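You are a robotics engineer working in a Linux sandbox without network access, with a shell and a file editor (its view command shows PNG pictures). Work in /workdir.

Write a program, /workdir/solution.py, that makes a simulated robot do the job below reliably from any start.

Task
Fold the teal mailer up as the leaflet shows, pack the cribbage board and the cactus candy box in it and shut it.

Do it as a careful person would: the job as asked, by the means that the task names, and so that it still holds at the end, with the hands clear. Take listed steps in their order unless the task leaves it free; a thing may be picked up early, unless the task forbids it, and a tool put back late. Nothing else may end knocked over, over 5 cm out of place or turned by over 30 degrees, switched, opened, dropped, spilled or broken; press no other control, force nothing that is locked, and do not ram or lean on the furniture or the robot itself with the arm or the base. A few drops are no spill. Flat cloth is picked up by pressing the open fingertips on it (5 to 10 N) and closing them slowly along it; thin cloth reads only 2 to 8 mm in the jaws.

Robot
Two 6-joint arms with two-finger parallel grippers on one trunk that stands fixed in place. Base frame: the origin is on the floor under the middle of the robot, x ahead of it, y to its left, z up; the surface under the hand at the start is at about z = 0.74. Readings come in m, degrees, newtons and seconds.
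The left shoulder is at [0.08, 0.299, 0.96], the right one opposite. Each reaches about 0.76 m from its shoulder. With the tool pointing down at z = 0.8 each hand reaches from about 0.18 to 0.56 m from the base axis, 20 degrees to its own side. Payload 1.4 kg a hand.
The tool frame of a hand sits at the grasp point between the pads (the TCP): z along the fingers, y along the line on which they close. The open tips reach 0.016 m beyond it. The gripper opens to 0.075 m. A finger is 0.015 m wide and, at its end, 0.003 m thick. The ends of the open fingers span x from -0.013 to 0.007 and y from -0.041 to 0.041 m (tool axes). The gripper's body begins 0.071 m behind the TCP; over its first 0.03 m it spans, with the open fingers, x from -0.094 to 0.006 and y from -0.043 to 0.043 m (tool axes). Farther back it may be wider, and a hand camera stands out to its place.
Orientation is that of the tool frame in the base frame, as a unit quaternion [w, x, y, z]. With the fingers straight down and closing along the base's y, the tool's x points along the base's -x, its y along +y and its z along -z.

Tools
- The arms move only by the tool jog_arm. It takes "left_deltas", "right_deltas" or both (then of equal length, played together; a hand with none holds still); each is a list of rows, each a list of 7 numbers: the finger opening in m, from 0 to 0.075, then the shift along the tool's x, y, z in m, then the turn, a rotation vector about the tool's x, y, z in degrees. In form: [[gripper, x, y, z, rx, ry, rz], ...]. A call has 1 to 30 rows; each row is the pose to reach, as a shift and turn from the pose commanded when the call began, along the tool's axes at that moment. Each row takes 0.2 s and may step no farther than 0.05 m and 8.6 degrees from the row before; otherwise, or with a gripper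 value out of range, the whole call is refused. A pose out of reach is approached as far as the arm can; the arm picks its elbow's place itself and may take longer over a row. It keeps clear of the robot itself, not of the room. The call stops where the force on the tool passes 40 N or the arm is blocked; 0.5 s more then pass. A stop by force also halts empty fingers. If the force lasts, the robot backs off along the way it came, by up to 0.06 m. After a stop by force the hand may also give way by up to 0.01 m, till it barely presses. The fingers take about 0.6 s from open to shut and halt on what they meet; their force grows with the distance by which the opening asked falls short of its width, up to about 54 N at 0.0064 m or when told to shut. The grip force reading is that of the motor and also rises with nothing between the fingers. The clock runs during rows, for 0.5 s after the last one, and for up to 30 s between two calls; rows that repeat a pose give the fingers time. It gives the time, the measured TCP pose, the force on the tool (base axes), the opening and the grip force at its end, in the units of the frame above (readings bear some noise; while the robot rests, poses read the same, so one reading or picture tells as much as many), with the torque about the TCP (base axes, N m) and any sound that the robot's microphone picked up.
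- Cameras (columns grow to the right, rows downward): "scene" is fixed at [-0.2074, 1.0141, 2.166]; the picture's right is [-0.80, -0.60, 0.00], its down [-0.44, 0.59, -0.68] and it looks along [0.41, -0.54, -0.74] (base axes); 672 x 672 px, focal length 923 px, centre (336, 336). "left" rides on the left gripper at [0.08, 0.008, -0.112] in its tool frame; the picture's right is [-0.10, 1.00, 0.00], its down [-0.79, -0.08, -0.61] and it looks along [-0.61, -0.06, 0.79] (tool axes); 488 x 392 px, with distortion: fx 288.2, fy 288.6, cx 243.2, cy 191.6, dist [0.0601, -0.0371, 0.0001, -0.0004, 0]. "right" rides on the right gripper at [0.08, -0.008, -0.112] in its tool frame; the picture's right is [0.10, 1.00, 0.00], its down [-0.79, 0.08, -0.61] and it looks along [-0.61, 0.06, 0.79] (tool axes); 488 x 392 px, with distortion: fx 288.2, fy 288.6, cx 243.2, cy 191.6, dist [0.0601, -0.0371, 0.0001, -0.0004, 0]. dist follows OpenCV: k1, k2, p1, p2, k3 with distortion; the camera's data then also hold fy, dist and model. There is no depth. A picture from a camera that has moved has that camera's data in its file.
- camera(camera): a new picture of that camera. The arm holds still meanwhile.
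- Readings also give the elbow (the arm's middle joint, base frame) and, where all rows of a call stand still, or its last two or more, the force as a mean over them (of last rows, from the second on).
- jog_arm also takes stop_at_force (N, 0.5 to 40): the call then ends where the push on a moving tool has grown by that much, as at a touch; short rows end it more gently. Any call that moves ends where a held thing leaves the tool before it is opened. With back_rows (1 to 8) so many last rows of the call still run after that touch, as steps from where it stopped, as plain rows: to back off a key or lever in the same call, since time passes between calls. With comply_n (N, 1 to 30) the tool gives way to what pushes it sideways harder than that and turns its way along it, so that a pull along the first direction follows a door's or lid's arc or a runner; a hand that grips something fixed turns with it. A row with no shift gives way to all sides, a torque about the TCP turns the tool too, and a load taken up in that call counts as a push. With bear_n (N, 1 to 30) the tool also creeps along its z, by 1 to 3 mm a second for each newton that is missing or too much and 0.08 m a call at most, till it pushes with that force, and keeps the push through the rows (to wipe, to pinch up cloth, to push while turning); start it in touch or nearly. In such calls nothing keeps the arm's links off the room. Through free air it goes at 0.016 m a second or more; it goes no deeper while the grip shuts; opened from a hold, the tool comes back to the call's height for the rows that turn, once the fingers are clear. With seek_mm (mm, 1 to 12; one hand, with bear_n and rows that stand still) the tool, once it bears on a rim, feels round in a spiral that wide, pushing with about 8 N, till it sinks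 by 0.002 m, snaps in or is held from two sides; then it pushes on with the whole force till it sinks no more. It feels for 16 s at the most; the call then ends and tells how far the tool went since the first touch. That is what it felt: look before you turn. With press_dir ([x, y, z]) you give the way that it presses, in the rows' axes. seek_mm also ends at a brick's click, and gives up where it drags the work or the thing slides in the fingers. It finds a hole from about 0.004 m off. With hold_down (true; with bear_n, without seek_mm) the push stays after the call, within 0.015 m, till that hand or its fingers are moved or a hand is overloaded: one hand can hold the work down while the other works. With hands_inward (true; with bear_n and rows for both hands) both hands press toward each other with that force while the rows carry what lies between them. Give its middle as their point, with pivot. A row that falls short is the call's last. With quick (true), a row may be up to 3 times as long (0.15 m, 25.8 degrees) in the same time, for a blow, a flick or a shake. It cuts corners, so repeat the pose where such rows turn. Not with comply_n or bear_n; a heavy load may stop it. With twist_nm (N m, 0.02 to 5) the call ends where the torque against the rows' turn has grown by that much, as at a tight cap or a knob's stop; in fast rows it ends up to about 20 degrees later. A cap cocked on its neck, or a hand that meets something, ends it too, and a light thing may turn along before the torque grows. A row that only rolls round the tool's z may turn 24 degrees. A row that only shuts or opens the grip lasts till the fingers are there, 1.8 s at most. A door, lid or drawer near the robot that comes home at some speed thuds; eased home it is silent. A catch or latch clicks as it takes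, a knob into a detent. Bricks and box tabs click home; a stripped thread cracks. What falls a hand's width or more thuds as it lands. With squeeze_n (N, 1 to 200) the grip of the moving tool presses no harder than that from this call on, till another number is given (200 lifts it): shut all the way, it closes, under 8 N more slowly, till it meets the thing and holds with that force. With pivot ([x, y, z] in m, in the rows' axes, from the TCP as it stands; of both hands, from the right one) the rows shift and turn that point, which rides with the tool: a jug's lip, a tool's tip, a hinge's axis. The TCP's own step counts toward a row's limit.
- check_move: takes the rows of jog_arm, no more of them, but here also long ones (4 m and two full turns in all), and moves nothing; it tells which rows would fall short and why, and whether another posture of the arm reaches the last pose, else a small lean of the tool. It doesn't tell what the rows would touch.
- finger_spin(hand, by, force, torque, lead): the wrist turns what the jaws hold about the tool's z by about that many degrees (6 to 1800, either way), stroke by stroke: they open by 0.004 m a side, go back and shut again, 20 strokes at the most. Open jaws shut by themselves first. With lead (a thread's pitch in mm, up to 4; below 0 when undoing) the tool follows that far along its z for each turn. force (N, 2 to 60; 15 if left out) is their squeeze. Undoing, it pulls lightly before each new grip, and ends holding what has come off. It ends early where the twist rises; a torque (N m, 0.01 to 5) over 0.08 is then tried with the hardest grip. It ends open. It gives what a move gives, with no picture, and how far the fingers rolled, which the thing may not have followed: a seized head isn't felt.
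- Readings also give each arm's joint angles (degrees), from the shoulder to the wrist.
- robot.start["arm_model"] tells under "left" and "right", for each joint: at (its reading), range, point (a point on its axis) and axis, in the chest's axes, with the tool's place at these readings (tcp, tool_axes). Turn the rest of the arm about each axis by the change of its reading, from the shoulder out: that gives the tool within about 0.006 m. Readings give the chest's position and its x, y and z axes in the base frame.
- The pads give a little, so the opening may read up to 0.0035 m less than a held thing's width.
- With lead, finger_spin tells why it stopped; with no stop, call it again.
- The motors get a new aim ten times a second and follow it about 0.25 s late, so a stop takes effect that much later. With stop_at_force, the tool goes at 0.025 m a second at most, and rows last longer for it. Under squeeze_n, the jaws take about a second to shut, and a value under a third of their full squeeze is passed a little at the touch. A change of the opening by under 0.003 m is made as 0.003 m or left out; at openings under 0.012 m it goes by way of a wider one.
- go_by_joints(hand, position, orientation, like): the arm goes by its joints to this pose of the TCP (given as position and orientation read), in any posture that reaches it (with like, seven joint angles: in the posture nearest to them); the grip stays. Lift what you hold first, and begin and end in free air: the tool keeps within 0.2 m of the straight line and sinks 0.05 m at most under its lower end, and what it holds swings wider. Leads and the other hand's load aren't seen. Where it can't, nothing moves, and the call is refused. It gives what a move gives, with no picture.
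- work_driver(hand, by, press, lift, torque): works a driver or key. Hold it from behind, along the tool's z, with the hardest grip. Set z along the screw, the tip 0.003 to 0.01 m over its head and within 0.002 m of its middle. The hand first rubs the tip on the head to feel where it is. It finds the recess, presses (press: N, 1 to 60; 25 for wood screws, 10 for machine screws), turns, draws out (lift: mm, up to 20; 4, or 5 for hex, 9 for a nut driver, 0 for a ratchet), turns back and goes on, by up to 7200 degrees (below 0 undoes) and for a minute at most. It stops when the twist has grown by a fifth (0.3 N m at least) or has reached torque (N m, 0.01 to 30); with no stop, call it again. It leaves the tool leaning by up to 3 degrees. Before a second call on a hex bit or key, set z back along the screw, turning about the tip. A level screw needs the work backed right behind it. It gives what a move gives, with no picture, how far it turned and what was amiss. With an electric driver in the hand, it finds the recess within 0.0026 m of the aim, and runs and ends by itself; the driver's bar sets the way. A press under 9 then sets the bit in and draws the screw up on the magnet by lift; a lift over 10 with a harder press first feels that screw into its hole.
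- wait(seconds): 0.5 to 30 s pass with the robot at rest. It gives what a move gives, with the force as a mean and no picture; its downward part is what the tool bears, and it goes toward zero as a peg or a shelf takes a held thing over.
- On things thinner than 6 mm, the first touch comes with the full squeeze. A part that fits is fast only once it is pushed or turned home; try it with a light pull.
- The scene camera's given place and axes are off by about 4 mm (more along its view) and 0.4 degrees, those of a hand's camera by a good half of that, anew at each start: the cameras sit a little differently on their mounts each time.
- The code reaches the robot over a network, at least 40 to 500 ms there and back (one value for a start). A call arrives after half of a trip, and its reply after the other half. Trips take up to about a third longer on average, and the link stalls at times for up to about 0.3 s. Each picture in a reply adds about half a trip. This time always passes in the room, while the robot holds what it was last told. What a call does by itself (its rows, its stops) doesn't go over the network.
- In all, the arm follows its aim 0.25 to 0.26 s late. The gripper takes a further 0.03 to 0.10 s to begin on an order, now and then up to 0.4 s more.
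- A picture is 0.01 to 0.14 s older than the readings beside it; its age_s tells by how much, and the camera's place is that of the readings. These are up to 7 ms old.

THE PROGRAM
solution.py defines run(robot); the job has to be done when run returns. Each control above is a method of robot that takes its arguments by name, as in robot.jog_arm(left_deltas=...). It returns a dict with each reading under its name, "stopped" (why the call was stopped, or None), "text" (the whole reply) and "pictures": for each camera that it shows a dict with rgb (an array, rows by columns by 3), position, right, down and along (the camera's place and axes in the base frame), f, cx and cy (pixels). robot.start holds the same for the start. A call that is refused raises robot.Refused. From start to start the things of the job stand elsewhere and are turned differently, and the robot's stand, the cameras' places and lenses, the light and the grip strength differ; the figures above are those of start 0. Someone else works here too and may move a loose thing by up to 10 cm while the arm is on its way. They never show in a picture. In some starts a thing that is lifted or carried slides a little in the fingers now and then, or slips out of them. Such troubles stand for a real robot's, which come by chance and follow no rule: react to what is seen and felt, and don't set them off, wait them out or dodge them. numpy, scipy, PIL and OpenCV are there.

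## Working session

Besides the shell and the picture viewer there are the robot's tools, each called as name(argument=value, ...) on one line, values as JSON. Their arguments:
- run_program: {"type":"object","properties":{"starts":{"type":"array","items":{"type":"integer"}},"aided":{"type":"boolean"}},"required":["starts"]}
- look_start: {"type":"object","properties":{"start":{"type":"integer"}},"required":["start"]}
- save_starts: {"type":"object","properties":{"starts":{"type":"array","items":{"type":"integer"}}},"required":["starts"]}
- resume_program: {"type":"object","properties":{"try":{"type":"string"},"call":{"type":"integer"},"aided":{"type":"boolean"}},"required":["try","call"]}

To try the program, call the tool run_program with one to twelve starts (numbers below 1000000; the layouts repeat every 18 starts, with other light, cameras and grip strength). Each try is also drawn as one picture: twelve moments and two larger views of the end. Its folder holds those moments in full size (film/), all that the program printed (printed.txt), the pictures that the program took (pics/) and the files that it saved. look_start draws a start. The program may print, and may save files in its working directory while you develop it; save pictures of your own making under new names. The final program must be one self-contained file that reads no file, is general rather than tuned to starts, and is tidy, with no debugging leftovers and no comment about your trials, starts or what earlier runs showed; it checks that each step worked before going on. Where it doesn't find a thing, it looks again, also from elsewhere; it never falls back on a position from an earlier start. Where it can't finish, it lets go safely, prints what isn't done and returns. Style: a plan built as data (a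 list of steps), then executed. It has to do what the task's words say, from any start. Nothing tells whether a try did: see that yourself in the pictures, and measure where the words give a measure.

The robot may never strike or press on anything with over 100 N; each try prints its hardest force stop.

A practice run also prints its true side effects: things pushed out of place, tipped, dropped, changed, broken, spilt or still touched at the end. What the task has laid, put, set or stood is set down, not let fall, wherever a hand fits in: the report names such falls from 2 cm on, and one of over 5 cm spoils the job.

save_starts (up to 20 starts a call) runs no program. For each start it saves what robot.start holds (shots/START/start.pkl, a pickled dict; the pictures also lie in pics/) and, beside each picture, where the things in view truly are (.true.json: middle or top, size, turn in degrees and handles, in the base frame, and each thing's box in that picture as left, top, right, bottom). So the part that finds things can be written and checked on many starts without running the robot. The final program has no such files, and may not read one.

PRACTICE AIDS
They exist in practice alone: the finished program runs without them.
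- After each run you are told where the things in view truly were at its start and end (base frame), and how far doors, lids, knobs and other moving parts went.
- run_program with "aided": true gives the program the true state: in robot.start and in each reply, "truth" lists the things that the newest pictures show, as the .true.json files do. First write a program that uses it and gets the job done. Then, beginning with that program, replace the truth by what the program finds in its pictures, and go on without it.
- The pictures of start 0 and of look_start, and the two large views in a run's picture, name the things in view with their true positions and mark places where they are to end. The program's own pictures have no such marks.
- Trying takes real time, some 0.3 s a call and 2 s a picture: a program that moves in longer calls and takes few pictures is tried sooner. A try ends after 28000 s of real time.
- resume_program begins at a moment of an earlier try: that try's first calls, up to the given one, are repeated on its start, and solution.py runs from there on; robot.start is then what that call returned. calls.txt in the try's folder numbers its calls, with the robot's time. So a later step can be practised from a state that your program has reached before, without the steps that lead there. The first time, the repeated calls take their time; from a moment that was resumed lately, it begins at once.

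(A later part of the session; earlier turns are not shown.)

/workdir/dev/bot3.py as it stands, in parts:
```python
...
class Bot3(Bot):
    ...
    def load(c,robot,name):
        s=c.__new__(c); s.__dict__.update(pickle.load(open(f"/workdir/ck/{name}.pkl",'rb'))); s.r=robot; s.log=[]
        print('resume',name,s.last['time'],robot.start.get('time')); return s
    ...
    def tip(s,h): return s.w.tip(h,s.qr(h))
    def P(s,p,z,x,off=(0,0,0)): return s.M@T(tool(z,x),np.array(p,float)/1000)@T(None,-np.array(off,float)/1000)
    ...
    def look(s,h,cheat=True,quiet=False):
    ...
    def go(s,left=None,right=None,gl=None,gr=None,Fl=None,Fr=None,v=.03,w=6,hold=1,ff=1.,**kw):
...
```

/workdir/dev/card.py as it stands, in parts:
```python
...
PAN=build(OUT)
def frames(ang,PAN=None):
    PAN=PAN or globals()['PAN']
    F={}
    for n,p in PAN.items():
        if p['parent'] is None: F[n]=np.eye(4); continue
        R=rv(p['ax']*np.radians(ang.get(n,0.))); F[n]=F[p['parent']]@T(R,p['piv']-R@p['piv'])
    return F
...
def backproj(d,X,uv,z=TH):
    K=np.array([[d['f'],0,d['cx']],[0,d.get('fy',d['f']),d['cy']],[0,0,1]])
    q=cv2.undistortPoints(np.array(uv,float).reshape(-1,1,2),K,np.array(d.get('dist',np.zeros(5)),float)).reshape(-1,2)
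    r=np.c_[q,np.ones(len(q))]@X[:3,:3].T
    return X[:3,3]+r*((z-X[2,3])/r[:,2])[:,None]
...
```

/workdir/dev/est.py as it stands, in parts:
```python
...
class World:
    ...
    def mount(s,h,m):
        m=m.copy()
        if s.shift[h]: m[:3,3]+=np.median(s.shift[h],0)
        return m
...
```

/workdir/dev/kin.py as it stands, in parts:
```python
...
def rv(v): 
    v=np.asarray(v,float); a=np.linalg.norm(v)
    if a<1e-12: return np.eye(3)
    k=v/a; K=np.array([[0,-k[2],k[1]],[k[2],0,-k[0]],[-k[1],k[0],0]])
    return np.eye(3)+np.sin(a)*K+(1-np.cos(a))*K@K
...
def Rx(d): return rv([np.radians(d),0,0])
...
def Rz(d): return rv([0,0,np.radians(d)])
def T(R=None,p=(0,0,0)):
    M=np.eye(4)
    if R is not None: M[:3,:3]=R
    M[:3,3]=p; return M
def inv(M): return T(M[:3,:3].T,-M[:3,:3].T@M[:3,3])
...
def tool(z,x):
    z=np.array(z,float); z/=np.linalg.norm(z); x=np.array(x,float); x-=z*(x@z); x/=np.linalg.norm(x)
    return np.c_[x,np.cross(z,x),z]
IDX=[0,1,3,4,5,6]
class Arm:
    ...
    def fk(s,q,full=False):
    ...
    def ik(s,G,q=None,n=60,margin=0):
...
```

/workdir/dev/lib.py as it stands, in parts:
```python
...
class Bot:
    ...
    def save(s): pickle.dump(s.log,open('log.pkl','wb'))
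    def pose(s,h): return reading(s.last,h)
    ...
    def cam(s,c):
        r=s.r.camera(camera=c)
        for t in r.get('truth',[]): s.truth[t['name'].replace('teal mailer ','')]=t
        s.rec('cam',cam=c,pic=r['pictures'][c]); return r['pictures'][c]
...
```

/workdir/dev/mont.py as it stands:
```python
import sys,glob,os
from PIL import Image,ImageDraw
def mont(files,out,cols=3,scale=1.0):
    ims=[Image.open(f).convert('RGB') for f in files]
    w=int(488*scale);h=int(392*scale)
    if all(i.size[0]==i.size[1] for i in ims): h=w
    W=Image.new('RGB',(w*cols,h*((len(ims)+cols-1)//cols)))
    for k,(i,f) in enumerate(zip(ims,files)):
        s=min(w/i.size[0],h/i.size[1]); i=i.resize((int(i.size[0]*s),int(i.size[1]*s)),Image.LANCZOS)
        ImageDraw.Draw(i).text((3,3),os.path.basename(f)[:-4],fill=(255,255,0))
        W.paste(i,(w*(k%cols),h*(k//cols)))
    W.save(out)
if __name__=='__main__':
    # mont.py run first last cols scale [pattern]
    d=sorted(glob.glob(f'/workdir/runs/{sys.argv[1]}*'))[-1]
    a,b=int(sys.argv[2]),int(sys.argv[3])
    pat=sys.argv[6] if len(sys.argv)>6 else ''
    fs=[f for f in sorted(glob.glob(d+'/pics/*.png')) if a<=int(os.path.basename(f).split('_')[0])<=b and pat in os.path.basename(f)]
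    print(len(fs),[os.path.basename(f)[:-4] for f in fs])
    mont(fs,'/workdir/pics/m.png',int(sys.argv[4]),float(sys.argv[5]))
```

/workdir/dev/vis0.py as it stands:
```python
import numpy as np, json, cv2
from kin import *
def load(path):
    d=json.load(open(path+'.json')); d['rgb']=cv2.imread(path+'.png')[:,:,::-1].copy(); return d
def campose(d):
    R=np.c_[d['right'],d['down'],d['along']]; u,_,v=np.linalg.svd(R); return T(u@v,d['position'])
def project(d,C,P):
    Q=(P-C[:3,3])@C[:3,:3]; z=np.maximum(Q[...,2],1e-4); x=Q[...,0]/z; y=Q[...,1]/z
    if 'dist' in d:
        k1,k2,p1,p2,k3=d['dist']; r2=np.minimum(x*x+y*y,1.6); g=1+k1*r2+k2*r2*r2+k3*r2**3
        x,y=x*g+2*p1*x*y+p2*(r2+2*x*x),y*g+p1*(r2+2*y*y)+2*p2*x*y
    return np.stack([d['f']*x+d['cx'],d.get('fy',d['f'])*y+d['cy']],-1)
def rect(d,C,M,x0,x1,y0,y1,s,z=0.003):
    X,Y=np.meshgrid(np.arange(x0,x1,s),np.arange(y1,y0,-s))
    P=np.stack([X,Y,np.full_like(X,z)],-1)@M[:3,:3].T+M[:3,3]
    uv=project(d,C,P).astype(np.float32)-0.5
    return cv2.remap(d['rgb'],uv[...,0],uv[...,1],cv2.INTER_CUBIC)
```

run_program(starts=[11], aided=true)

```text
start 11: the program ran to its end; ended at 34 s after 29 calls; force stops 0; side effects: none; picture: runs/013_start11/film.png
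truly, at the start (base frame, m): teal mailer middle [0.408, 0.015, 0.741], turned -99.0 degrees; cribbage board middle [0.529, 0.264, 0.748], turned 51.0 degrees; teal mailer inside top [0.412, 0.014, 0.743], turned -99.0 degrees; cactus candy box middle [0.23, -0.163, 0.749], turned 91.0 degrees; teal mailer right front ear middle [0.31, -0.079, 0.741], turned to -0.0 degrees (shut 90.0, open 0.0); teal mailer right outer wall middle [0.389, -0.104, 0.741], turned to -0.0 degrees (shut 90.0, open 0.0); teal mailer right wall top middle [0.383, -0.138, 0.741], turned to -0.0 degrees (shut 90.0, open 0.0); teal mailer right inner wall middle [0.378, -0.172, 0.741], turned to -0.0 degrees (shut 90.0, open 0.0); teal mailer front wall middle [0.326, 0.028, 0.741], turned to 0.0 degrees (shut 90.0, open 0.0); teal mailer right back ear middle [0.471, -0.104, 0.741], turned to 0.0 degrees (shut 90.0, open 0.0); teal mailer back wall middle [0.49, 0.001, 0.741], turned to -0.0 degrees (shut 90.0, open 0.0); teal mailer left front ear middle [0.344, 0.134, 0.741], turned to -0.0 degrees (shut 90.0, open 0.0); teal mailer right lid wing middle [0.554, -0.11, 0.741], turned to 0.0 degrees (shut 90.0, open 0.0); teal mailer left outer wall middle [0.427, 0.133, 0.741], turned to -0.0 degrees (shut 90.0, open 0.0); teal mailer lid middle [0.57, -0.011, 0.741], turned to -0.0 degrees (shut 90.0, open 0.0); teal mailer left back ear middle [0.505, 0.108, 0.741], turned to 0.0 degrees (shut 90.0, open 0.0)
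truly, at the end (base frame, m): teal mailer middle [0.408, 0.015, 0.741], turned -99.0 degrees; cribbage board middle [0.529, 0.264, 0.748], turned 51.0 degrees; teal mailer inside top [0.412, 0.014, 0.743], turned -99.0 degrees; cactus candy box middle [0.23, -0.163, 0.749], turned 91.0 degrees; teal mailer right inner wall middle [0.378, -0.172, 0.741], turned to -0.0 degrees (shut 90.0, open 0.0); teal mailer right front ear middle [0.31, -0.079, 0.741], turned to -0.0 degrees (shut 90.0, open 0.0); teal mailer right wall top middle [0.383, -0.138, 0.741], turned to -0.0 degrees (shut 90.0, open 0.0); teal mailer right outer wall middle [0.389, -0.104, 0.741], turned to -0.0 degrees (shut 90.0, open 0.0); teal mailer left inner wall middle [0.438, 0.201, 0.741], turned to -0.0 degrees (shut 90.0, open 0.0); teal mailer left front ear middle [0.344, 0.134, 0.741], turned to -0.0 degrees (shut 90.0, open 0.0); teal mailer left wall top middle [0.432, 0.168, 0.741], turned to -0.0 degrees (shut 90.0, open 0.0); teal mailer left outer wall middle [0.427, 0.133, 0.741], turned to -0.0 degrees (shut 90.0, open 0.0); teal mailer right back ear middle [0.471, -0.104, 0.741], turned to 0.0 degrees (shut 90.0, open 0.0); teal mailer front wall middle [0.326, 0.028, 0.741], turned to 0.0 degrees (shut 90.0, open 0.0); teal mailer left back ear middle [0.505, 0.108, 0.741], turned to 0.0 degrees (shut 90.0, open 0.0); teal mailer back wall middle [0.49, 0.001, 0.741], turned to -0.0 degrees (shut 90.0, open 0.0)
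truly, parts that move: teal mailer right front ear turns from 90 (shut) to 0 (open) degrees: -0 at the start, -0 to -0 on the way, -0 at the end; teal mailer right outer wall turns from 90 (shut) to 0 (open) degrees: -0 at the start, -0 to -0 on the way, -0 at the end; teal mailer right wall top turns from 90 (shut) to 0 (open) degrees: -0 at the start, -0 to -0 on the way, -0 at the end; teal mailer right inner wall turns from 90 (shut) to 0 (open) degrees: -0 at the start, -0 to -0 on the way, -0 at the end; teal mailer front wall turns from 90 (shut) to 0 (open) degrees: 0 at the start, 0 to 0 on the way, 0 at the end; teal mailer right back ear turns from 90 (shut) to 0 (open) degrees: 0 at the start, 0 to 0 on the way, 0 at the end; teal mailer back wall turns from 90 (shut) to 0 (open) degrees: -0 at the start, -0 to -0 on the way, -0 at the end; teal mailer left front ear turns from 90 (shut) to 0 (open) degrees: -0 at the start, -0 to -0 on the way, -0 at the end
  look1 l 403/485 chi3 [8.4 -0.6 1.0] 
  look2 r 376/469 chi1 [1.3 1.9 -0.3] 
(array([0.072 , 0.2271, 2.2765, 0.5853, 0.5422, 1.6821]), np.float64(1.955937551550867e-06))
  look3 l 377/464 chi3 [-1.3 -1.3 2.1] 
  look4 r 233/402 chi2 [-0.9 0.1 0.1] 
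  look5 r 213/424 chi6 [1.3 0.7 -0.4] 
  look6 l 378/464 chi1 [0.2 0.0 0.2] 
  look7 r 232/427 chi4 [-0.0 0.2 0.1] 
  look8 l 380/463 chi0 [0.1 0.0 0.0] 
  look9 r 316/544 chi1 [1.0 0.6 -0.4] 
  look10 l 383/463 chi0 [0.0 0.0 -0.0] 
  look11 r 233/413 chi0 [0.3 0.4 -0.0] 
  look12 l 384/463 chi0 [0.0 -0.0 0.0] 
  look13 r 186/413 chi1 [-0.2 0.0 0.1] 
  look14 l 366/463 chi0 [-0.0 0.0 -0.0] 
  look15 r 176/257 chi4 [-1.7 -1.1 -0.1] 
  look16 l 376/463 chi0 [0.0 -0.1 0.0] 
   IK fails right 0.523 [  36.    7.  138.   35.   89. -118.]
  look17 r 99/106 chi3 [-1.8 -0.5 1.8] 
  look18 l 378/462 chi0 [-0.0 -0.0 0.0]
```

```bash
cd /workdir; python3 dev/mont.py 013 5 99 3 0.9 left
```

```text
8 ['006_left', '010_left', '013_left', '017_left', '020_left', '024_left', '027_left', '032_left']
```

View /workdir/pics/m.png

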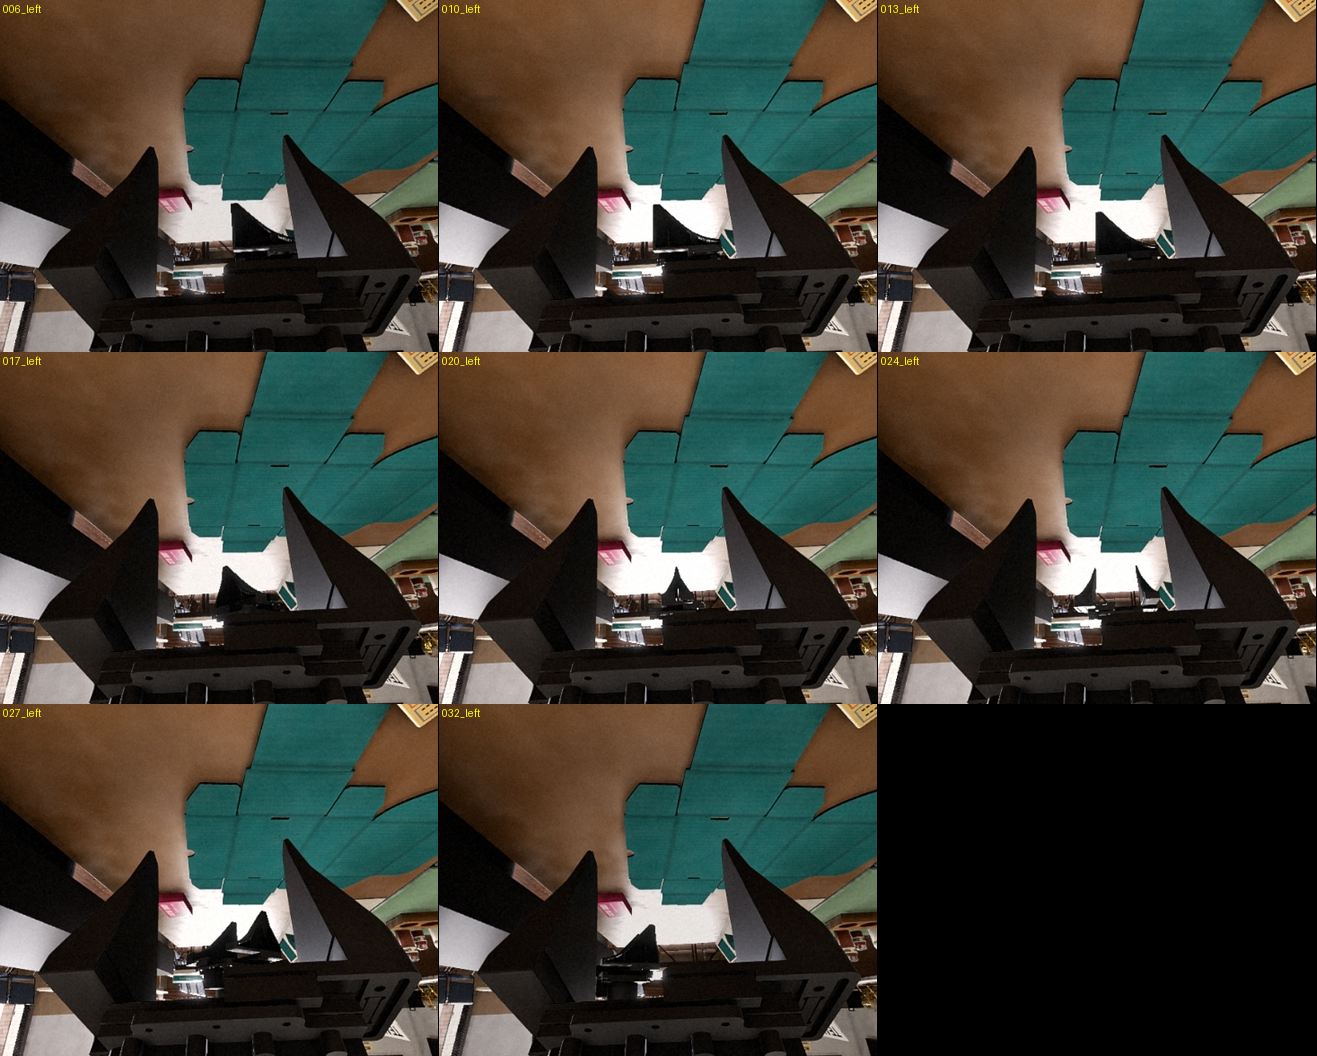

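```bash
cd /workdir; cat > solution.py <<'E'
import sys; sys.path.insert(0,'/workdir/dev')
from bot3 import *
def run(robot):
    b=Bot3(robot); P=b.P
    b.go(left=P((-100,-60,150),(0,0,-1),(0,-1,0)),right=P((100,-60,150),(0,0,-1),(0,-1,0))); b.look('left'); b.look('right')
    L=T(tool((.3,-.95,-.22),(0,0,1)),(.33,.10,.93))
    b.go(left=T(DOWN,(.33,.25,.93)),right=T(DOWN,(.40,-.08,.77))); b.go(left=L); b.look('left'); b.look('right')
    for a,g in((15,.075),(105,.075),(105,0),(150,.075),(60,0)):
        R=Rz(a)@DOWN; b.go(right=T(R,np.array([.40,-.08,.77])+R[:,0]*.03),gr=g,hold=3); b.look('right'); b.look('left'); b.log[-1]['tips']={h:b.tip(h) for h in H}; b.log[-1]['mount']=b.w.mount('left',inv(b.pose('left')@TIP)@campose(b.log[-1]['pic']))
    b.cam('scene'); b.save()
E
python3 - <<'E'
import pickle,numpy as np
st=pickle.load(open('/workdir/shots/0/start.pkl','rb'))
print(st['arm_model'])
E
```

```text
{'left': {'at': [2.56, 16.91, 0.0, 91.43, 71.43, 89.78, 2.32], 'range': [[-148.0, 173.0], [-88.0, 118.0], [0.0, 0.0], [2.0, 175.0], [-88.0, 88.0], [2.0, 178.0], [-118.0, 118.0]], 'point': [[0.06, 0.3, -0.0409], [0.08, 0.2991, 0.0], [0.08, 0.2991, 0.0], [0.1567, 0.2957, 0.2526], [0.4079, 0.2844, 0.2325], [0.4476, 0.2827, 0.1586], [0.4083, 0.2843, 0.1232]], 'axis': [[0.0, 0.0, -1.0], [0.0446, 0.999, 0.0], [0.0, 0.0, 0.0], [0.0446, 0.999, 0.0], [0.0446, 0.999, 0.0], [0.999, -0.0446, 0.0041], [-0.0039, 0.004, 1.0]], 'slides': [False, False, False, False, False, False, False], 'tcp': [0.3648, 0.284, -0.008], 'tool_axes': [[-1.0, 0.0041, -0.0039], [0.0042, 1.0, -0.004], [0.0039, -0.004, -1.0]]}, 'right': {'at': [-21.85, 25.58, 0.0, 80.31, 73.46, 90.76, -21.78], 'range': [[-148.0, 173.0], [-88.0, 118.0], [0.0, 0.0], [2.0, 175.0], [-88.0, 88.0], [2.0, 178.0], [-118.0, 118.0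]], 'point': [[0.06, -0.3, -0.0409], [0.0786, -0.3074, 0.0], [0.0786, -0.3074, 0.0], [0.1844, -0.3498, 0.2381], [0.4183, -0.4436, 0.2288], [0.4558, -0.4587, 0.1552], [0.4193, -0.4445, 0.1195]], 'axis': [[0.0, 0.0, 1.0], [0.3721, 0.9282, 0.0], [0.0, 0.0, 0.0], [0.3721, 0.9282, 0.0], [0.3721, 0.9282, 0.0], [-0.9281, 0.3721, -0.0113], [0.0056, -0.0165, -0.9999]], 'slides': [False, False, False, False, False, False, False], 'tcp': [0.376, -0.4466, -0.0118], 'tool_axes': [[-1.0, 0.0012, -0.0056], [0.0013, 0.9999, -0.0164], [0.0056, -0.0165, -0.9999]]}}
```

run_program(starts=[11], aided=true)

```text
start 11: the program ran to its end; ended at 30 s after 23 calls; force stops 0; side effects: none; picture: runs/014_start11/film.png
truly, at the start (base frame, m): teal mailer middle [0.408, 0.015, 0.741], turned -99.0 degrees; cribbage board middle [0.529, 0.264, 0.748], turned 51.0 degrees; teal mailer inside top [0.412, 0.014, 0.743], turned -99.0 degrees; cactus candy box middle [0.23, -0.163, 0.749], turned 91.0 degrees; teal mailer right front ear middle [0.31, -0.079, 0.741], turned to -0.0 degrees (shut 90.0, open 0.0); teal mailer right outer wall middle [0.389, -0.104, 0.741], turned to -0.0 degrees (shut 90.0, open 0.0); teal mailer right wall top middle [0.383, -0.138, 0.741], turned to -0.0 degrees (shut 90.0, open 0.0); teal mailer right inner wall middle [0.378, -0.172, 0.741], turned to -0.0 degrees (shut 90.0, open 0.0); teal mailer front wall middle [0.326, 0.028, 0.741], turned to 0.0 degrees (shut 90.0, open 0.0); teal mailer right back ear middle [0.471, -0.104, 0.741], turned to 0.0 degrees (shut 90.0, open 0.0); teal mailer back wall middle [0.49, 0.001, 0.741], turned to -0.0 degrees (shut 90.0, open 0.0); teal mailer left front ear middle [0.344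, 0.134, 0.741], turned to -0.0 degrees (shut 90.0, open 0.0); teal mailer right lid wing middle [0.554, -0.11, 0.741], turned to 0.0 degrees (shut 90.0, open 0.0); teal mailer left outer wall middle [0.427, 0.133, 0.741], turned to -0.0 degrees (shut 90.0, open 0.0); teal mailer lid middle [0.57, -0.011, 0.741], turned to -0.0 degrees (shut 90.0, open 0.0); teal mailer left back ear middle [0.505, 0.108, 0.741], turned to 0.0 degrees (shut 90.0, open 0.0)
truly, at the end (base frame, m): teal mailer middle [0.408, 0.015, 0.741], turned -99.0 degrees; cribbage board middle [0.529, 0.264, 0.748], turned 51.0 degrees; teal mailer inside top [0.412, 0.014, 0.743], turned -99.0 degrees; cactus candy box middle [0.23, -0.163, 0.749], turned 91.0 degrees; teal mailer right outer wall middle [0.389, -0.104, 0.741], turned to -0.0 degrees (shut 90.0, open 0.0); teal mailer right wall top middle [0.383, -0.138, 0.741], turned to -0.0 degrees (shut 90.0, open 0.0); teal mailer right inner wall middle [0.378, -0.172, 0.741], turned to -0.0 degrees (shut 90.0, open 0.0); teal mailer right front ear middle [0.31, -0.079, 0.741], turned to -0.0 degrees (shut 90.0, open 0.0); teal mailer right back ear middle [0.471, -0.104, 0.741], turned to 0.0 degrees (shut 90.0, open 0.0); teal mailer front wall middle [0.326, 0.028, 0.741], turned to 0.0 degrees (shut 90.0, open 0.0); teal mailer back wall middle [0.49, 0.001, 0.741], turned to -0.0 degrees (shut 90.0, open 0.0); teal mailer right lid wing middle [0.554, -0.11, 0.741], turned to 0.0 degrees (shut 90.0, open 0.0); teal mailer left front ear middle [0.344, 0.134, 0.741], turned to -0.0 degrees (shut 90.0, open 0.0); teal mailer lid middle [0.57, -0.011, 0.741], turned to -0.0 degrees (shut 90.0, open 0.0); teal mailer left outer wall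 middle [0.427, 0.133, 0.741], turned to -0.0 degrees (shut 90.0, open 0.0); teal mailer left wall top middle [0.432, 0.168, 0.741], turned to -0.0 degrees (shut 90.0, open 0.0)
truly, parts that move: teal mailer right front ear turns from 90 (shut) to 0 (open) degrees: -0 at the start, -0 to -0 on the way, -0 at the end; teal mailer right outer wall turns from 90 (shut) to 0 (open) degrees: -0 at the start, -0 to -0 on the way, -0 at the end; teal mailer right wall top turns from 90 (shut) to 0 (open) degrees: -0 at the start, -0 to -0 on the way, -0 at the end; teal mailer right inner wall turns from 90 (shut) to 0 (open) degrees: -0 at the start, -0 to -0 on the way, -0 at the end; teal mailer front wall turns from 90 (shut) to 0 (open) degrees: 0 at the start, 0 to 0 on the way, 0 at the end; teal mailer right back ear turns from 90 (shut) to 0 (open) degrees: 0 at the start, 0 to 0 on the way, 0 at the end; teal mailer back wall turns from 90 (shut) to 0 (open) degrees: -0 at the start, -0 to -0 on the way, -0 at the end; teal mailer left front ear turns from 90 (shut) to 0 (open) degrees: -0 at the start, -0 to -0 on the way, -0 at the end
  look1 l 403/485 chi3 [8.4 -0.6 1.0] 
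  look2 r 376/469 chi1 [1.3 1.9 -0.3] 
   IK fails left 0.116 [  5.  21. 162. -59.  26. 118.]
  look3 l 231/514 chi2 [-2.5 -1.4 5.3] 
  look4 r 164/329 chi2 [-1.0 -0.1 -0.4] 
  look5 r 184/418 chi7 [1.8 1.3 -0.4] 
  look6 l 213/514 chi0 [0.0 0.0 -0.0] 
  look7 r 162/393 chi3 [0.1 -4.6 -0.7] 
  look8 l 236/514 chi0 [-0.0 -0.0 -0.0] 
  look9 r 248/401 chi11 [-0.7 0.1 0.5] 
  look10 l 274/514 chi0 [-0.1 0.1 -0.0] 
  look11 r 174/269 chi0 [-0.4 -0.0 -0.0] 
  look12 l 261/514 chi1 [-0.1 0.0 -0.2] 
  look13 r 221/456 chi1 [-0.4 -0.2 -0.0] 
  look14 l 267/514 chi0 [-0.1 0.0 -0.1]
```

```bash
cd /workdir; python3 dev/mont.py 014 5 99 3 0.9 left
```

```text
6 ['008_left', '012_left', '016_left', '019_left', '023_left', '026_left']
```

View /workdir/pics/m.png

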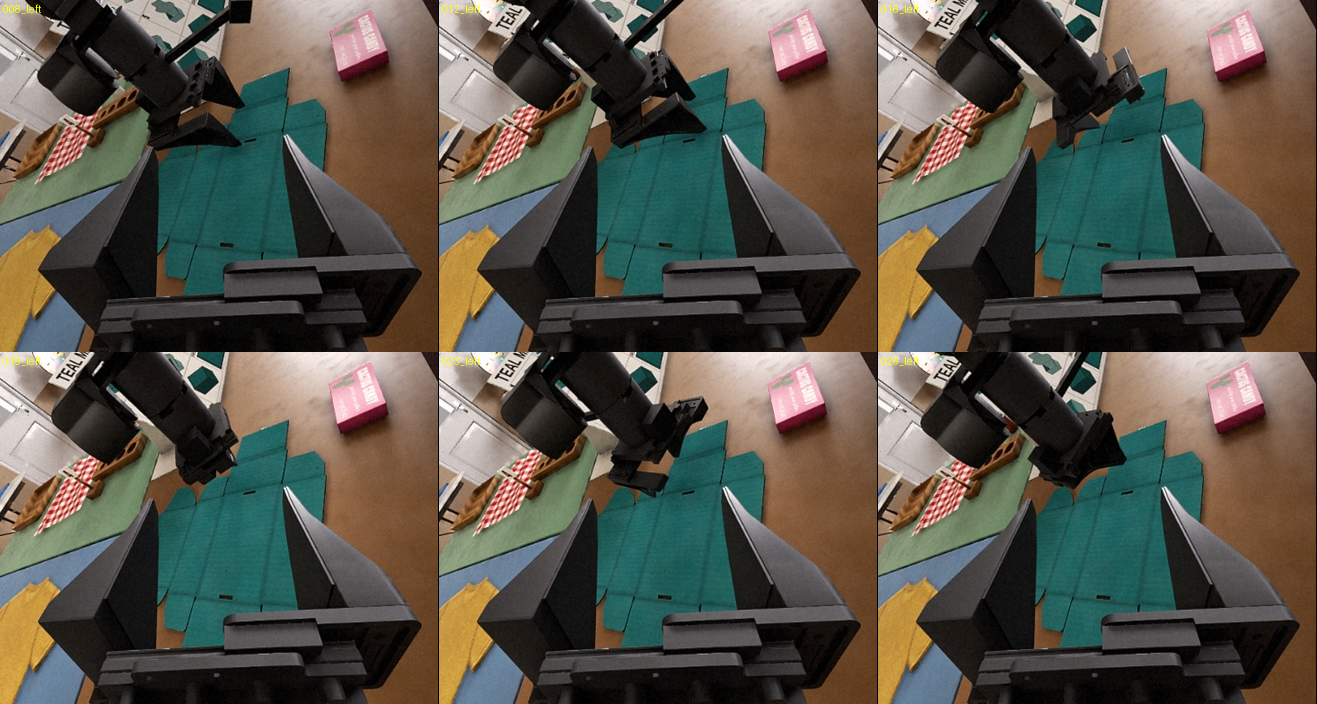

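```bash
cd /workdir/dev; cat > hand.py <<'E'
import numpy as np
from kin import *
def boxv(x,y,z): return np.array([(a,b,c) for a in x for b in y for c in z],float)
def cyl(a,b,r,n=10):
    a=np.array(a,float);b=np.array(b,float); d=(b-a)/np.linalg.norm(b-a); u=np.cross(d,[.3,.5,.8]); u/=np.linalg.norm(u); v=np.cross(d,u)
    ring=r*(np.outer(np.cos(np.arange(n)*2*np.pi/n),u)+np.outer(np.sin(np.arange(n)*2*np.pi/n),v)); return np.r_[a+ring,b+ring]
SEC=[(0,-7,7,3),(-25,-20,7,6),(-50,-48,7,13),(-72,-92,7,26),(-86,-92,7,26)]
def hand_parts(gap,h):
    """convex pieces in the fingertip frame, m"""
    P={}
    for s in(1,-1):
        for k,(a,b) in enumerate(zip(SEC,SEC[1:])):
            P[f"f{'+' if s>0 else '-'}{k}"]=np.concatenate([boxv(c[1:3],(s*gap*500,s*(gap*500+c[3])),c[:1]) for c in(a,b)])
    P['rail']=boxv((-94,6),(-43,43),(-87,-108))
    P['body']=cyl((-44,0,-100),(-44,0,-215),32)
    c=8 if h=='left' else -8
    P['stalk']=cyl((-20,c,-135),(80,c,-135),6,6)
    P['cam']=boxv((66,98),(c-15,c+15),(-122,-152))
    return {k:v/1000 for k,v in P.items()}
def arm_parts(arm,q):
    M,J,p=arm.fk(q,True); A=J[3:].T
    up=np.cross(A[2],p[3]-p[2]); up/=np.linalg.norm(up)
    return dict(upper=cyl(p[1],p[2],.042),elbow=cyl(p[2]-A[2]*.05,p[2]+A[2]*.05,.042),fore=cyl(p[2]-up*.05,p[3],.036),j4=cyl(p[3]-A[3]*.04,p[3]+A[3]*.04,.035),j5=cyl(p[4],p[4]+A[4]*np.sign(A[4]@(p[4]-p[5]))*.045,.032))
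E
cat > /tmp/c.py <<'E'
import sys; sys.path.insert(0,'/workdir/dev')
from bot3 import *; from hand import *
log=pickle.load(open('/workdir/runs/014_start11/log.pkl','rb')); st=pickle.load(open('/workdir/shots/0/start.pkl','rb')); arm=Arm(st,'right')
out=[]
for l in log:
    if 'tips' not in l: continue
    d=l['pic']; C=l['tips']['left']@l['mount']; G=l['tips']['right']; S=3
    im=cv2.resize((255*(d['rgb']/255)**.5).astype(np.uint8),None,fx=S,fy=S,interpolation=cv2.INTER_CUBIC)
    q=rad(np.array(l['r']['right_joint angles'])[IDX]); D=G@inv(arm.fk(q)@TIP)
    parts=[v@G[:3,:3].T+G[:3,3] for v in hand_parts(l['r']['right_finger_gap'],'right').values()]+[v@D[:3,:3].T+D[:3,3] for k,v in arm_parts(arm,q).items() if k[0]=='j']
    for v in parts:
        uv=(project(d,C,v)*S).astype(np.int32); cv2.polylines(im,[cv2.convexHull(uv)],True,(255,255,0),1)
    out.append(im[:560,100:900])
cv2.imwrite('/workdir/pics/a.png',np.vstack([np.hstack(out[:2]),np.hstack(out[2:4])])[:,:,::-1])
E
python3 /tmp/c.py
```

```text
(no output)
```

View /workdir/pics/a.png

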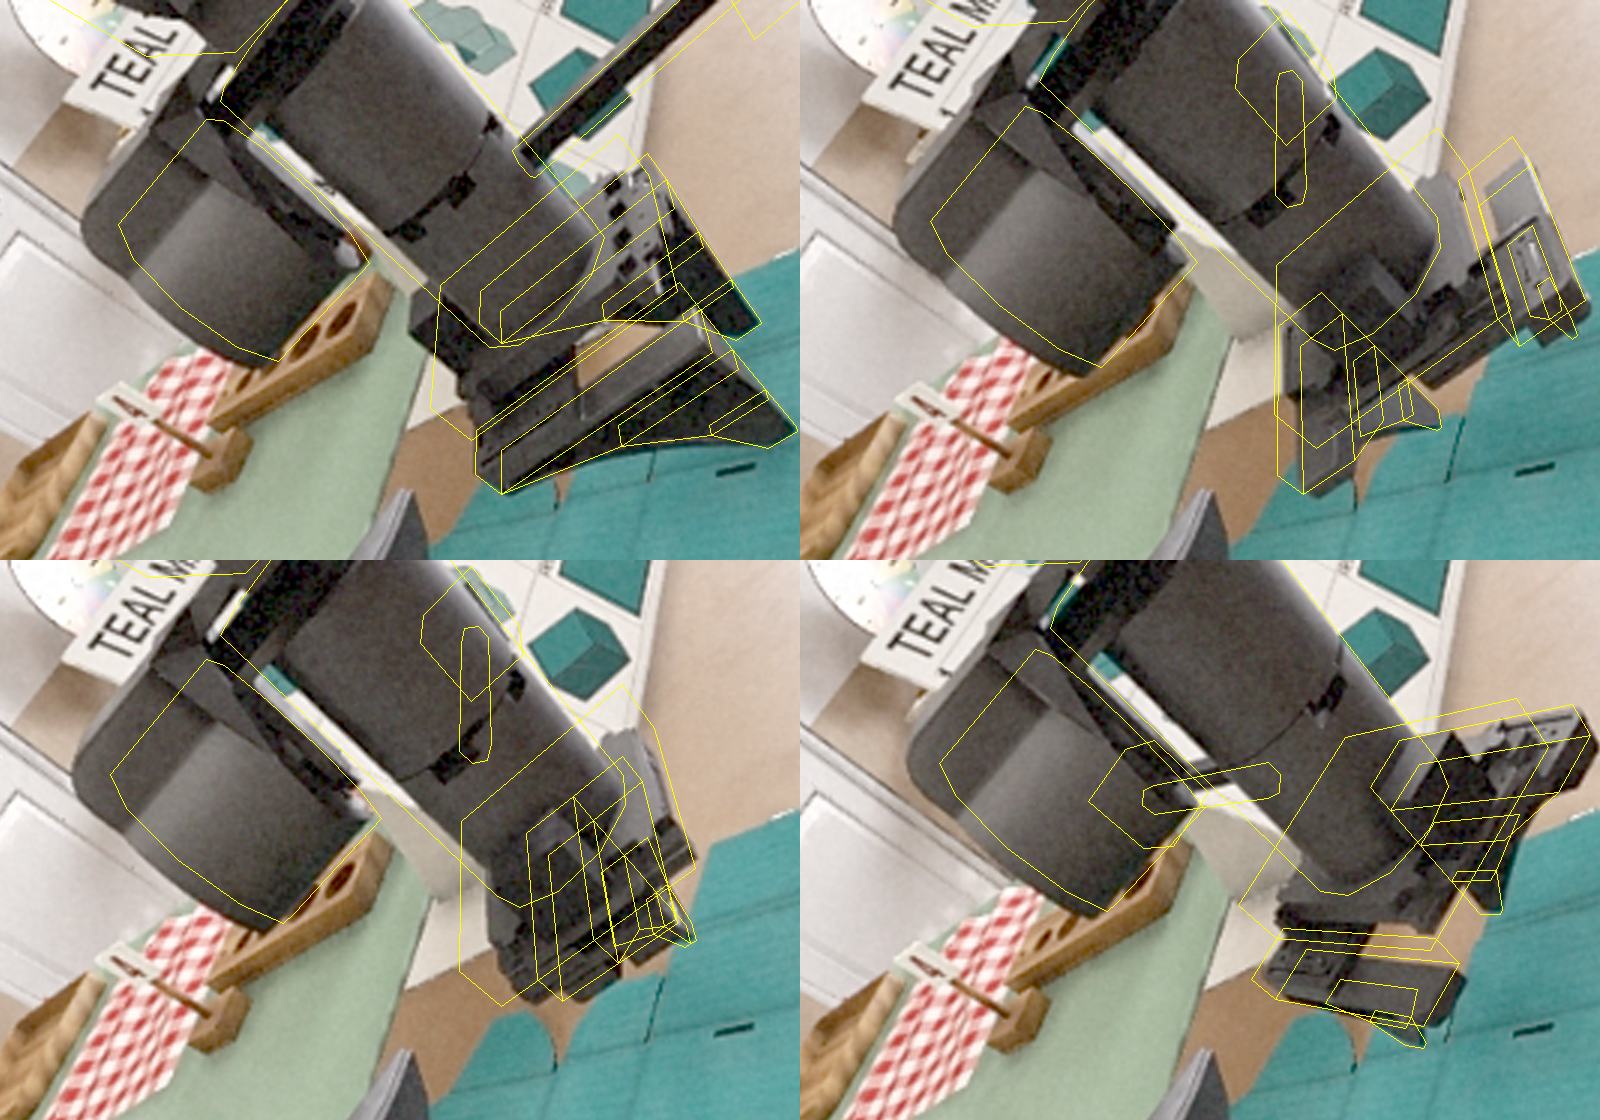

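```bash
cd /workdir/dev; sed -i 's/A\[4\]\*np.sign(A\[4\]@(p\[4\]-p\[5\]))\*.045,.032)/A[4]*np.sign(A[4]@(p[4]-p[5]))*.055,.036)/' hand.py; cat > /tmp/d.py <<'E'
import sys; sys.path.insert(0,'/workdir/dev')
from bot3 import *; from vis0 import rect,load
from card import backproj
out=[]
for s in range(18):
    d=load(f'/workdir/shots/{s}/pics/000_scene') if os.path.exists(f'/workdir/shots/{s}/pics/000_scene.png') else load(glob.glob(f'/workdir/shots/{s}/pics/*scene.png')[0][:-4])
    C=campose(d); M=T(Rz(-90),(0,0,.74))
    im=rect(d,C,M,-.65,.65,0,.95,.0042,0).copy()
    px=lambda x,y:(int((-y+.65)/.0042),int((.95-x)/.0042))
    for x in(.2,.4,.6,.8): cv2.line(im,px(x,.65),px(x,.6),(255,255,0),1)
    B=T(Rz(-90),(.35,.02,.74))
    for p in PAN.values():
        q=np.c_[p['poly'],np.zeros(len(p['poly']))]@B[:3,:3].T+B[:3,3]; cv2.polylines(im,[np.array([px(a,b) for a,b,_ in q])],True,(255,0,255),1)
    cv2.putText(im,str(s),(3,14),0,.5,(255,255,0),2); out.append(im)
    if s==0:
        for z in(.87,.893): print(backproj(d,C,[(372,577),(440,655),(672,240)],z))
cv2.imwrite('/workdir/pics/a.png',np.vstack([np.hstack((out+[out[0]*0]*2)[i:i+5]) for i in range(0,20,5)])[:,:,::-1])
E
python3 /tmp/d.py
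```

```text
[[ 0.1592  0.4337  0.87  ]
 [ 0.0091  0.4753  0.87  ]
 [ 0.1037 -0.5775  0.87  ]]
[[ 0.1527  0.444   0.893 ]
 [ 0.0052  0.4849  0.893 ]
 [ 0.0982 -0.5492  0.893 ]]
```

View /workdir/pics/a.png

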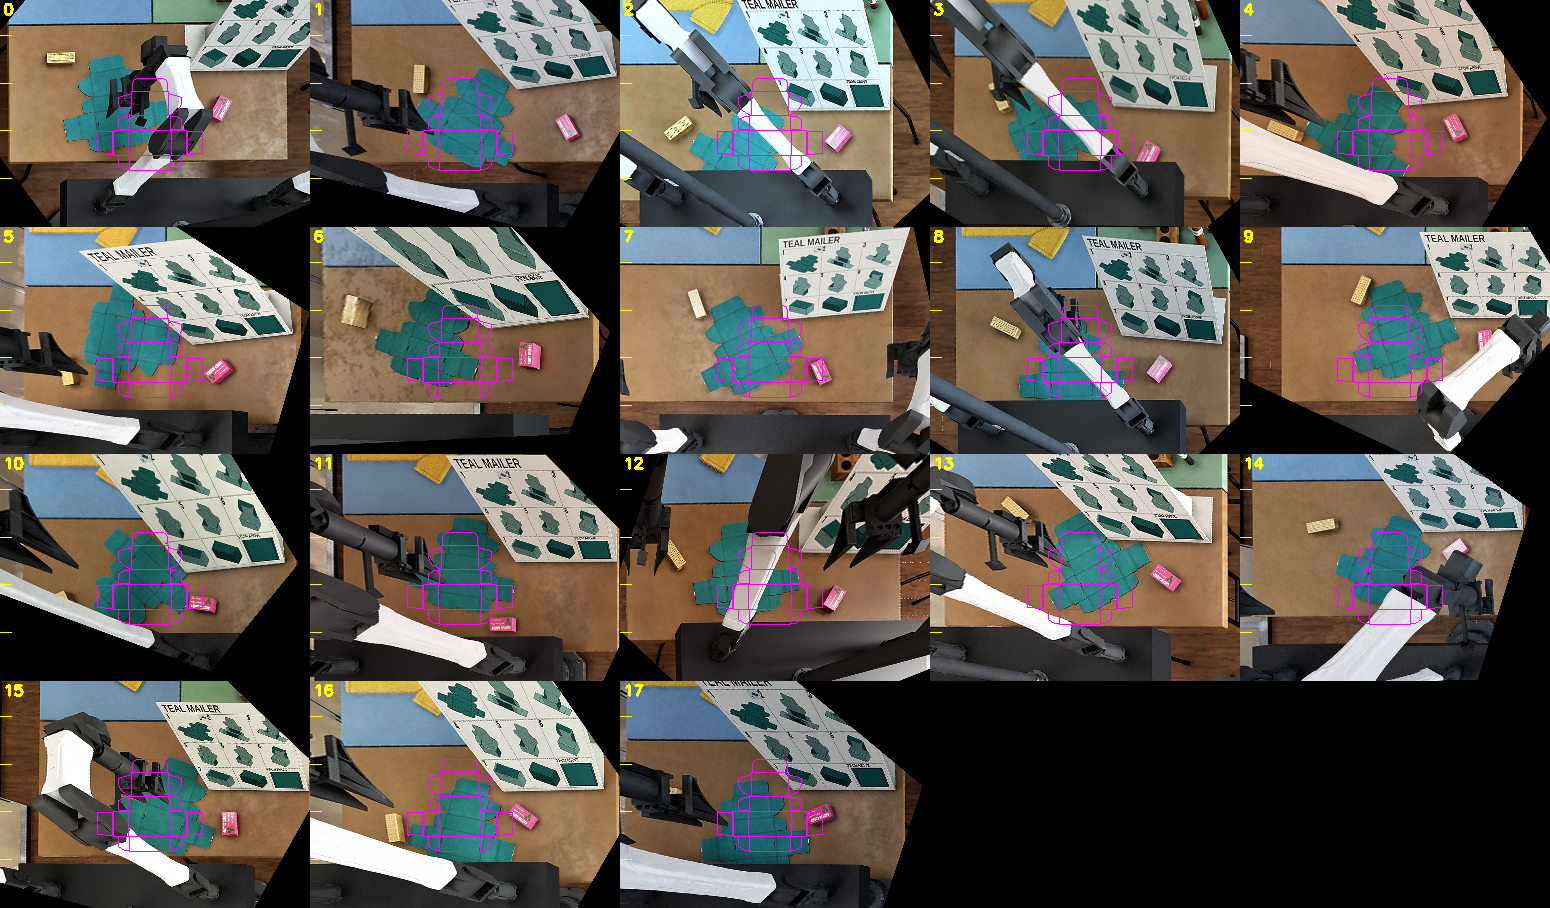

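```bash
cd /workdir
cd dev; cat > plan.py <<'E'
import numpy as np, pickle, cv2
from kin import *; from card import PAN,frames; from hand import *
from scipy.spatial import ConvexHull, cKDTree
from functools import lru_cache
rad=np.radians; TIP=T(None,[0,0,.016]); H=('left','right')
_st=pickle.load(open('/workdir/shots/0/start.pkl','rb')); ARM={h:Arm(_st,h) for h in H}
KJ=np.array([80,80,80,5,5,5.])
def ori(az,lx=0,ly=0): return rv(rad([-ly,lx,0]))@tool((0,0,-1),(np.cos(rad(az)),np.sin(rad(az)),0))
def pose(p,o,off=(0,0,0)): return T(ori(*o),np.array(p,float)/1000)@T(None,-np.array(off,float)/1000)
def surf(v,step):
    out=[v]
    for t in ConvexHull(v).simplices:
        a,b,c=v[t]; n=int(np.ceil(max(np.linalg.norm(b-a),np.linalg.norm(c-a),np.linalg.norm(c-b))/step))
        i,j=np.meshgrid(np.arange(n+1),np.arange(n+1)); k=i+j<=n; out.append(a+np.outer(i[k],b-a)/n+np.outer(j[k],c-a)/n)
    p=np.concatenate(out); _,i=np.unique(np.round(p/step*1.3),axis=0,return_index=True); return np.r_[v,p[i]]
@lru_cache(None)
def cloud(g,h):
    P=hand_parts(g/1000,h); pts=[surf(v,.004 if k[0]=='f' and k[2] in'01' else .008) for k,v in P.items()]
    return np.concatenate(pts),np.concatenate([[k]*len(p) for k,p in zip(P,pts)])
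EDG={}
for n,p in PAN.items():
    e=np.roll(p['poly'],-1,0)-p['poly']; nn=np.c_[e[:,1],-e[:,0]]; nn/=np.linalg.norm(nn,axis=1)[:,None]; EDG[n]=(nn,(p['poly']*nn).sum(1))
def panel_dist(P,F):
    D=[]
    for n,f in F.items():
        L=(P-f[:3,3])@f[:3,:3]; d2=(L[:,:2]@EDG[n][0].T-EDG[n][1]).max(1); dz=np.abs(L[:,2]-.0015)-.0015
        D.append(np.hypot(np.maximum(d2,0),np.maximum(dz,0))+np.minimum(np.maximum(d2,dz),0))
    D.append(P[:,2]); return np.array(D)
def capsules(h,q):
    M,J,p=ARM[h].fk(q,True); A=J[3:].T; G=M@TIP; up=np.cross(A[2],p[3]-p[2]); up/=np.linalg.norm(up); ln=lambda a,b,r,n:[(*(a+(b-a)*t),r) for t in np.linspace(0,1,n)]
    s=A[4]*np.sign(A[4]@(p[4]-p[5]))
    return np.array(ln(p[1],p[2],.045,6)+ln(p[2]-up*.05,p[3],.04,9)+ln(p[3]-A[3]*.015,p[3]+A[3]*.015,.042,2)+ln(p[4]+s*.015,p[4]+s*.035,.04,2))
def solve(h,G,q=None):
    q1,e=ARM[h].ik(G@inv(TIP),q,n=40)
    if e>1e-3 and q is not None: q1,e=ARM[h].ik(G@inv(TIP),None,n=40)
    return q1,e
def margin(h,q): l=ARM[h].lim; return np.degrees(np.minimum(q-l[:,0],l[:,1]-q))
def check(M,ang,hands,qs=None):
    """hands: {h:(pose in box frame, gap mm, force in box frame)} -> dict of (value, what)"""
    F=frames(ang); names=list(F)+['table']; r={}; W={}; qs={} if qs is None else qs
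    for h,(G,g,Fo) in hands.items():
        c,lab=cloud(int(g),h); P=c@G[:3,:3].T+G[:3,3]; far=np.linalg.norm(c,axis=1) if g<10 else -c[:,2]
        D=panel_dist(P,F)*1000; k=far>.012; need=np.minimum(far*1000/60,1)[k]; S=D[:,k]/need; i,j=np.unravel_index(S.argmin(),S.shape)
        r[h[0]+'card']=(S[i,j],f'{lab[k][j]}/{names[i]}'); r[h[0]+'pen']=(np.maximum(10-S.min(0),0).mean(),'')
        q,e=solve(h,M@G,qs.get(h)); qs[h]=q
        Mq,J,_=ARM[h].fk(q,True); Jt=J[:3]+np.cross(J[3:].T,Mq[:3,2]*.016).T; qc=q+Jt.T@(M[:3,:3]@np.array(Fo,float))/KJ
        m=np.minimum(margin(h,q),margin(h,qc)); m[2]=min(m[2],np.degrees(min(q[2],qc[2]))-25); r[h[0]+'joint']=(m.min()-e*1000,f'J{m.argmin()+1}')
        Gc=ARM[h].fk(qc)@TIP; Pw=np.r_[P@M[:3,:3].T+M[:3,3],(c@Gc[:3,:3].T+Gc[:3,3])[far>.05]][::2]; cap=np.r_[capsules(h,q),capsules(h,qc)]; W[h]=(Pw,cap)
        A=np.r_[np.c_[Pw,np.zeros(len(Pw))],cap[np.r_[6:19,25:38]]]
        r[h[0]+'shelf']=((np.hypot(np.maximum(A[:,0]-.14,0),np.maximum(np.abs(A[:,2]-.87)-.025,0))-A[:,3]).min()*1000,'')
        cb=(cap[6:19,:3]-M[:3,3])@M[:3,:3]; Dc=(panel_dist(cb,F)-cap[6:19,3])*1000; r[h[0]+'arm']=(Dc.min(),names[Dc.min(1).argmin()])
    if len(W)==2:
        (a,ca),(b,cb)=W.values(); ta,tb=cKDTree(a),cKDTree(b)
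        d=[ta.query(b,distance_upper_bound=.06)[0].min(),(ta.query(cb[:,:3])[0]-cb[:,3]).min(),(tb.query(ca[:,:3])[0]-ca[:,3]).min(),(np.linalg.norm(ca[:,None,:3]-cb[None,:,:3],axis=2)-ca[:,None,3]-cb[None,:,3]).min()]
        r['hands']=(min(min(d),.06)*1000,['hh','hL-aR','hR-aL','aa'][int(np.argmin(d))])
    return r
WANT=dict(card=12,joint=10,shelf=25,arm=20,ands=22)
def path(Ms,states):
    worst={}; cost=0
    for M in Ms:
        qs={}
        for k,(ang,hands) in enumerate(states):
            for n,(v,w) in check(M,ang,hands,qs).items():
                if n[1:]=='pen': cost+=v*20; continue
                cost+=max(0,1-v/WANT[n[1:]])**2 if v>-WANT[n[1:]] else 4-v/WANT[n[1:]]
                if n not in worst or v<worst[n][0]: worst[n]=(v,w,k)
    return cost,worst
def report(w): return ' '.join(f'{n}={v:.0f}({t}@{k})' for n,(v,t,k) in w.items() if v<2*WANT[n[1:]])
def optimise(Ms,make,x0,sd,reg=.02,n=250,seed=0):
    rng=np.random.default_rng(seed); x0=np.array(x0,float); sd=np.array(sd,float)
    f=lambda x:path(Ms,make(x))[0]+reg*(((x-x0)/sd)**2).sum(); x=x0.copy(); c=f(x); s=.6
    for i in range(n):
        y=x+s*sd*rng.normal(size=len(x))*(rng.random(len(x))<.5); d=f(y)
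        if d<c: x,c=y,d; s=min(1,s*1.4)
        else: s=max(.08,s*.96)
    x=np.round(x); c,w=path(Ms,make(x)); print(x.astype(int).tolist(),round(c,2),report(w),flush=True); return x
def boxpose(x,y,yaw): return T(Rz(yaw),(x,y,.74))
def at(ang,n,x,y,z=0): return (frames(ang)[n]@[x/1000,y/1000,z/1000,1])[:3]*1000
def draw(M,states,out='/workdir/pics/a.png',views=((0,0),(90,0),(0,89)),sc=.75):
    rows=[]
    for az,el in views:
        V=Rx(el-90)@Rz(-az); row=[]
        for ang,hands in states:
            im=np.full((330,400,3),235,np.uint8); items=[]
            for n,f in frames(ang).items():
                p=PAN[n]['poly']; items.append((np.r_[np.c_[p,0*p[:,0]],np.c_[p,0*p[:,0]+.003]]@f[:3,:3].T+f[:3,3],(150,150,40)))
            for h,(G,g,_) in hands.items():
                col=(90,90,220) if h=='left' else (220,120,90); q,_=solve(h,M@G); Mi=inv(M)
                items+=[(v@G[:3,:3].T+G[:3,3],col) for v in hand_parts(g/1000,h).values()]+[(v@Mi[:3,:3].T+Mi[:3,3],col) for k,v in arm_parts(ARM[h],q).items() if k[0]=='j']
            for v,col in sorted([(v@V.T,c) for v,c in items],key=lambda t:t[0][:,2].mean()):
                hull=cv2.convexHull(np.c_[200+v[:,0]*1000*sc,(300 if el<45 else 190)-v[:,1]*1000*sc].astype(np.int32)); o=im.copy(); cv2.fillPoly(o,[hull],col); im=cv2.addWeighted(o,.55,im,.45,0); cv2.polylines(im,[hull],True,(30,30,30),1)
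            row.append(im)
        rows.append(np.hstack(row))
    cv2.imwrite(out,np.vstack(rows))
E
cat > /tmp/e.py <<'E'
import sys,time; sys.path.insert(0,'/workdir/dev')
from plan import *
def B(x):
    out=[]
    for k,a in enumerate((0,25,55,85,108)):
        e=min(1,a/20); ang=dict(bw=a,l=13*e); t=a/108
        p=at(ang,'llw',-95,203.5 if a<40 else 190,0 if a<40 else -2)+[0,2,0]
        o=np.array(x[0:3])*(1-t)+np.array(x[3:6])*t
        F=(frames(ang)['l'][:3,:3]@[0,-4 if a<40 else 0,2*e])
        out.append((ang,dict(left=(pose(p,o),0,F),right=(pose((x[9],x[10],4),x[6:9]),0,(0,0,-20)))))
    return out
for yaw,pos in((-90,(.33,.04)),(-65,(.35,.04))):
    Ms=[boxpose(*pos,yaw)]; t=time.time()
    x=optimise(Ms,B,[350,-10,5,330,-25,0,0,25,-35,0,-15],[25,20,6,30,20,20,40,20,20,10,10]); print(time.time()-t)
draw(Ms[0],[B(x)[i] for i in(0,2,4)])
E
python3 /tmp/e.py
```

```text
[353, -20, 4, 358, -1, 17, 14, -4, -25, -12, -24] 2.45 lcard=-4(f+0/llw@2) ljoint=6(J4@1) rcard=13(cam/tf@4) rshelf=25(@0) rarm=21(tf@4) hands=28(hL-aR@4)
18.584730863571167
[327, -17, 5, 340, -20, 18, 37, 46, -22, 34, -35] 1.38 lcard=-0(f-0/llw@2) ljoint=12(J6@4) rcard=13(f+0/base@0) rjoint=15(J6@0) rarm=16(tf@4)
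20.010623931884766
```

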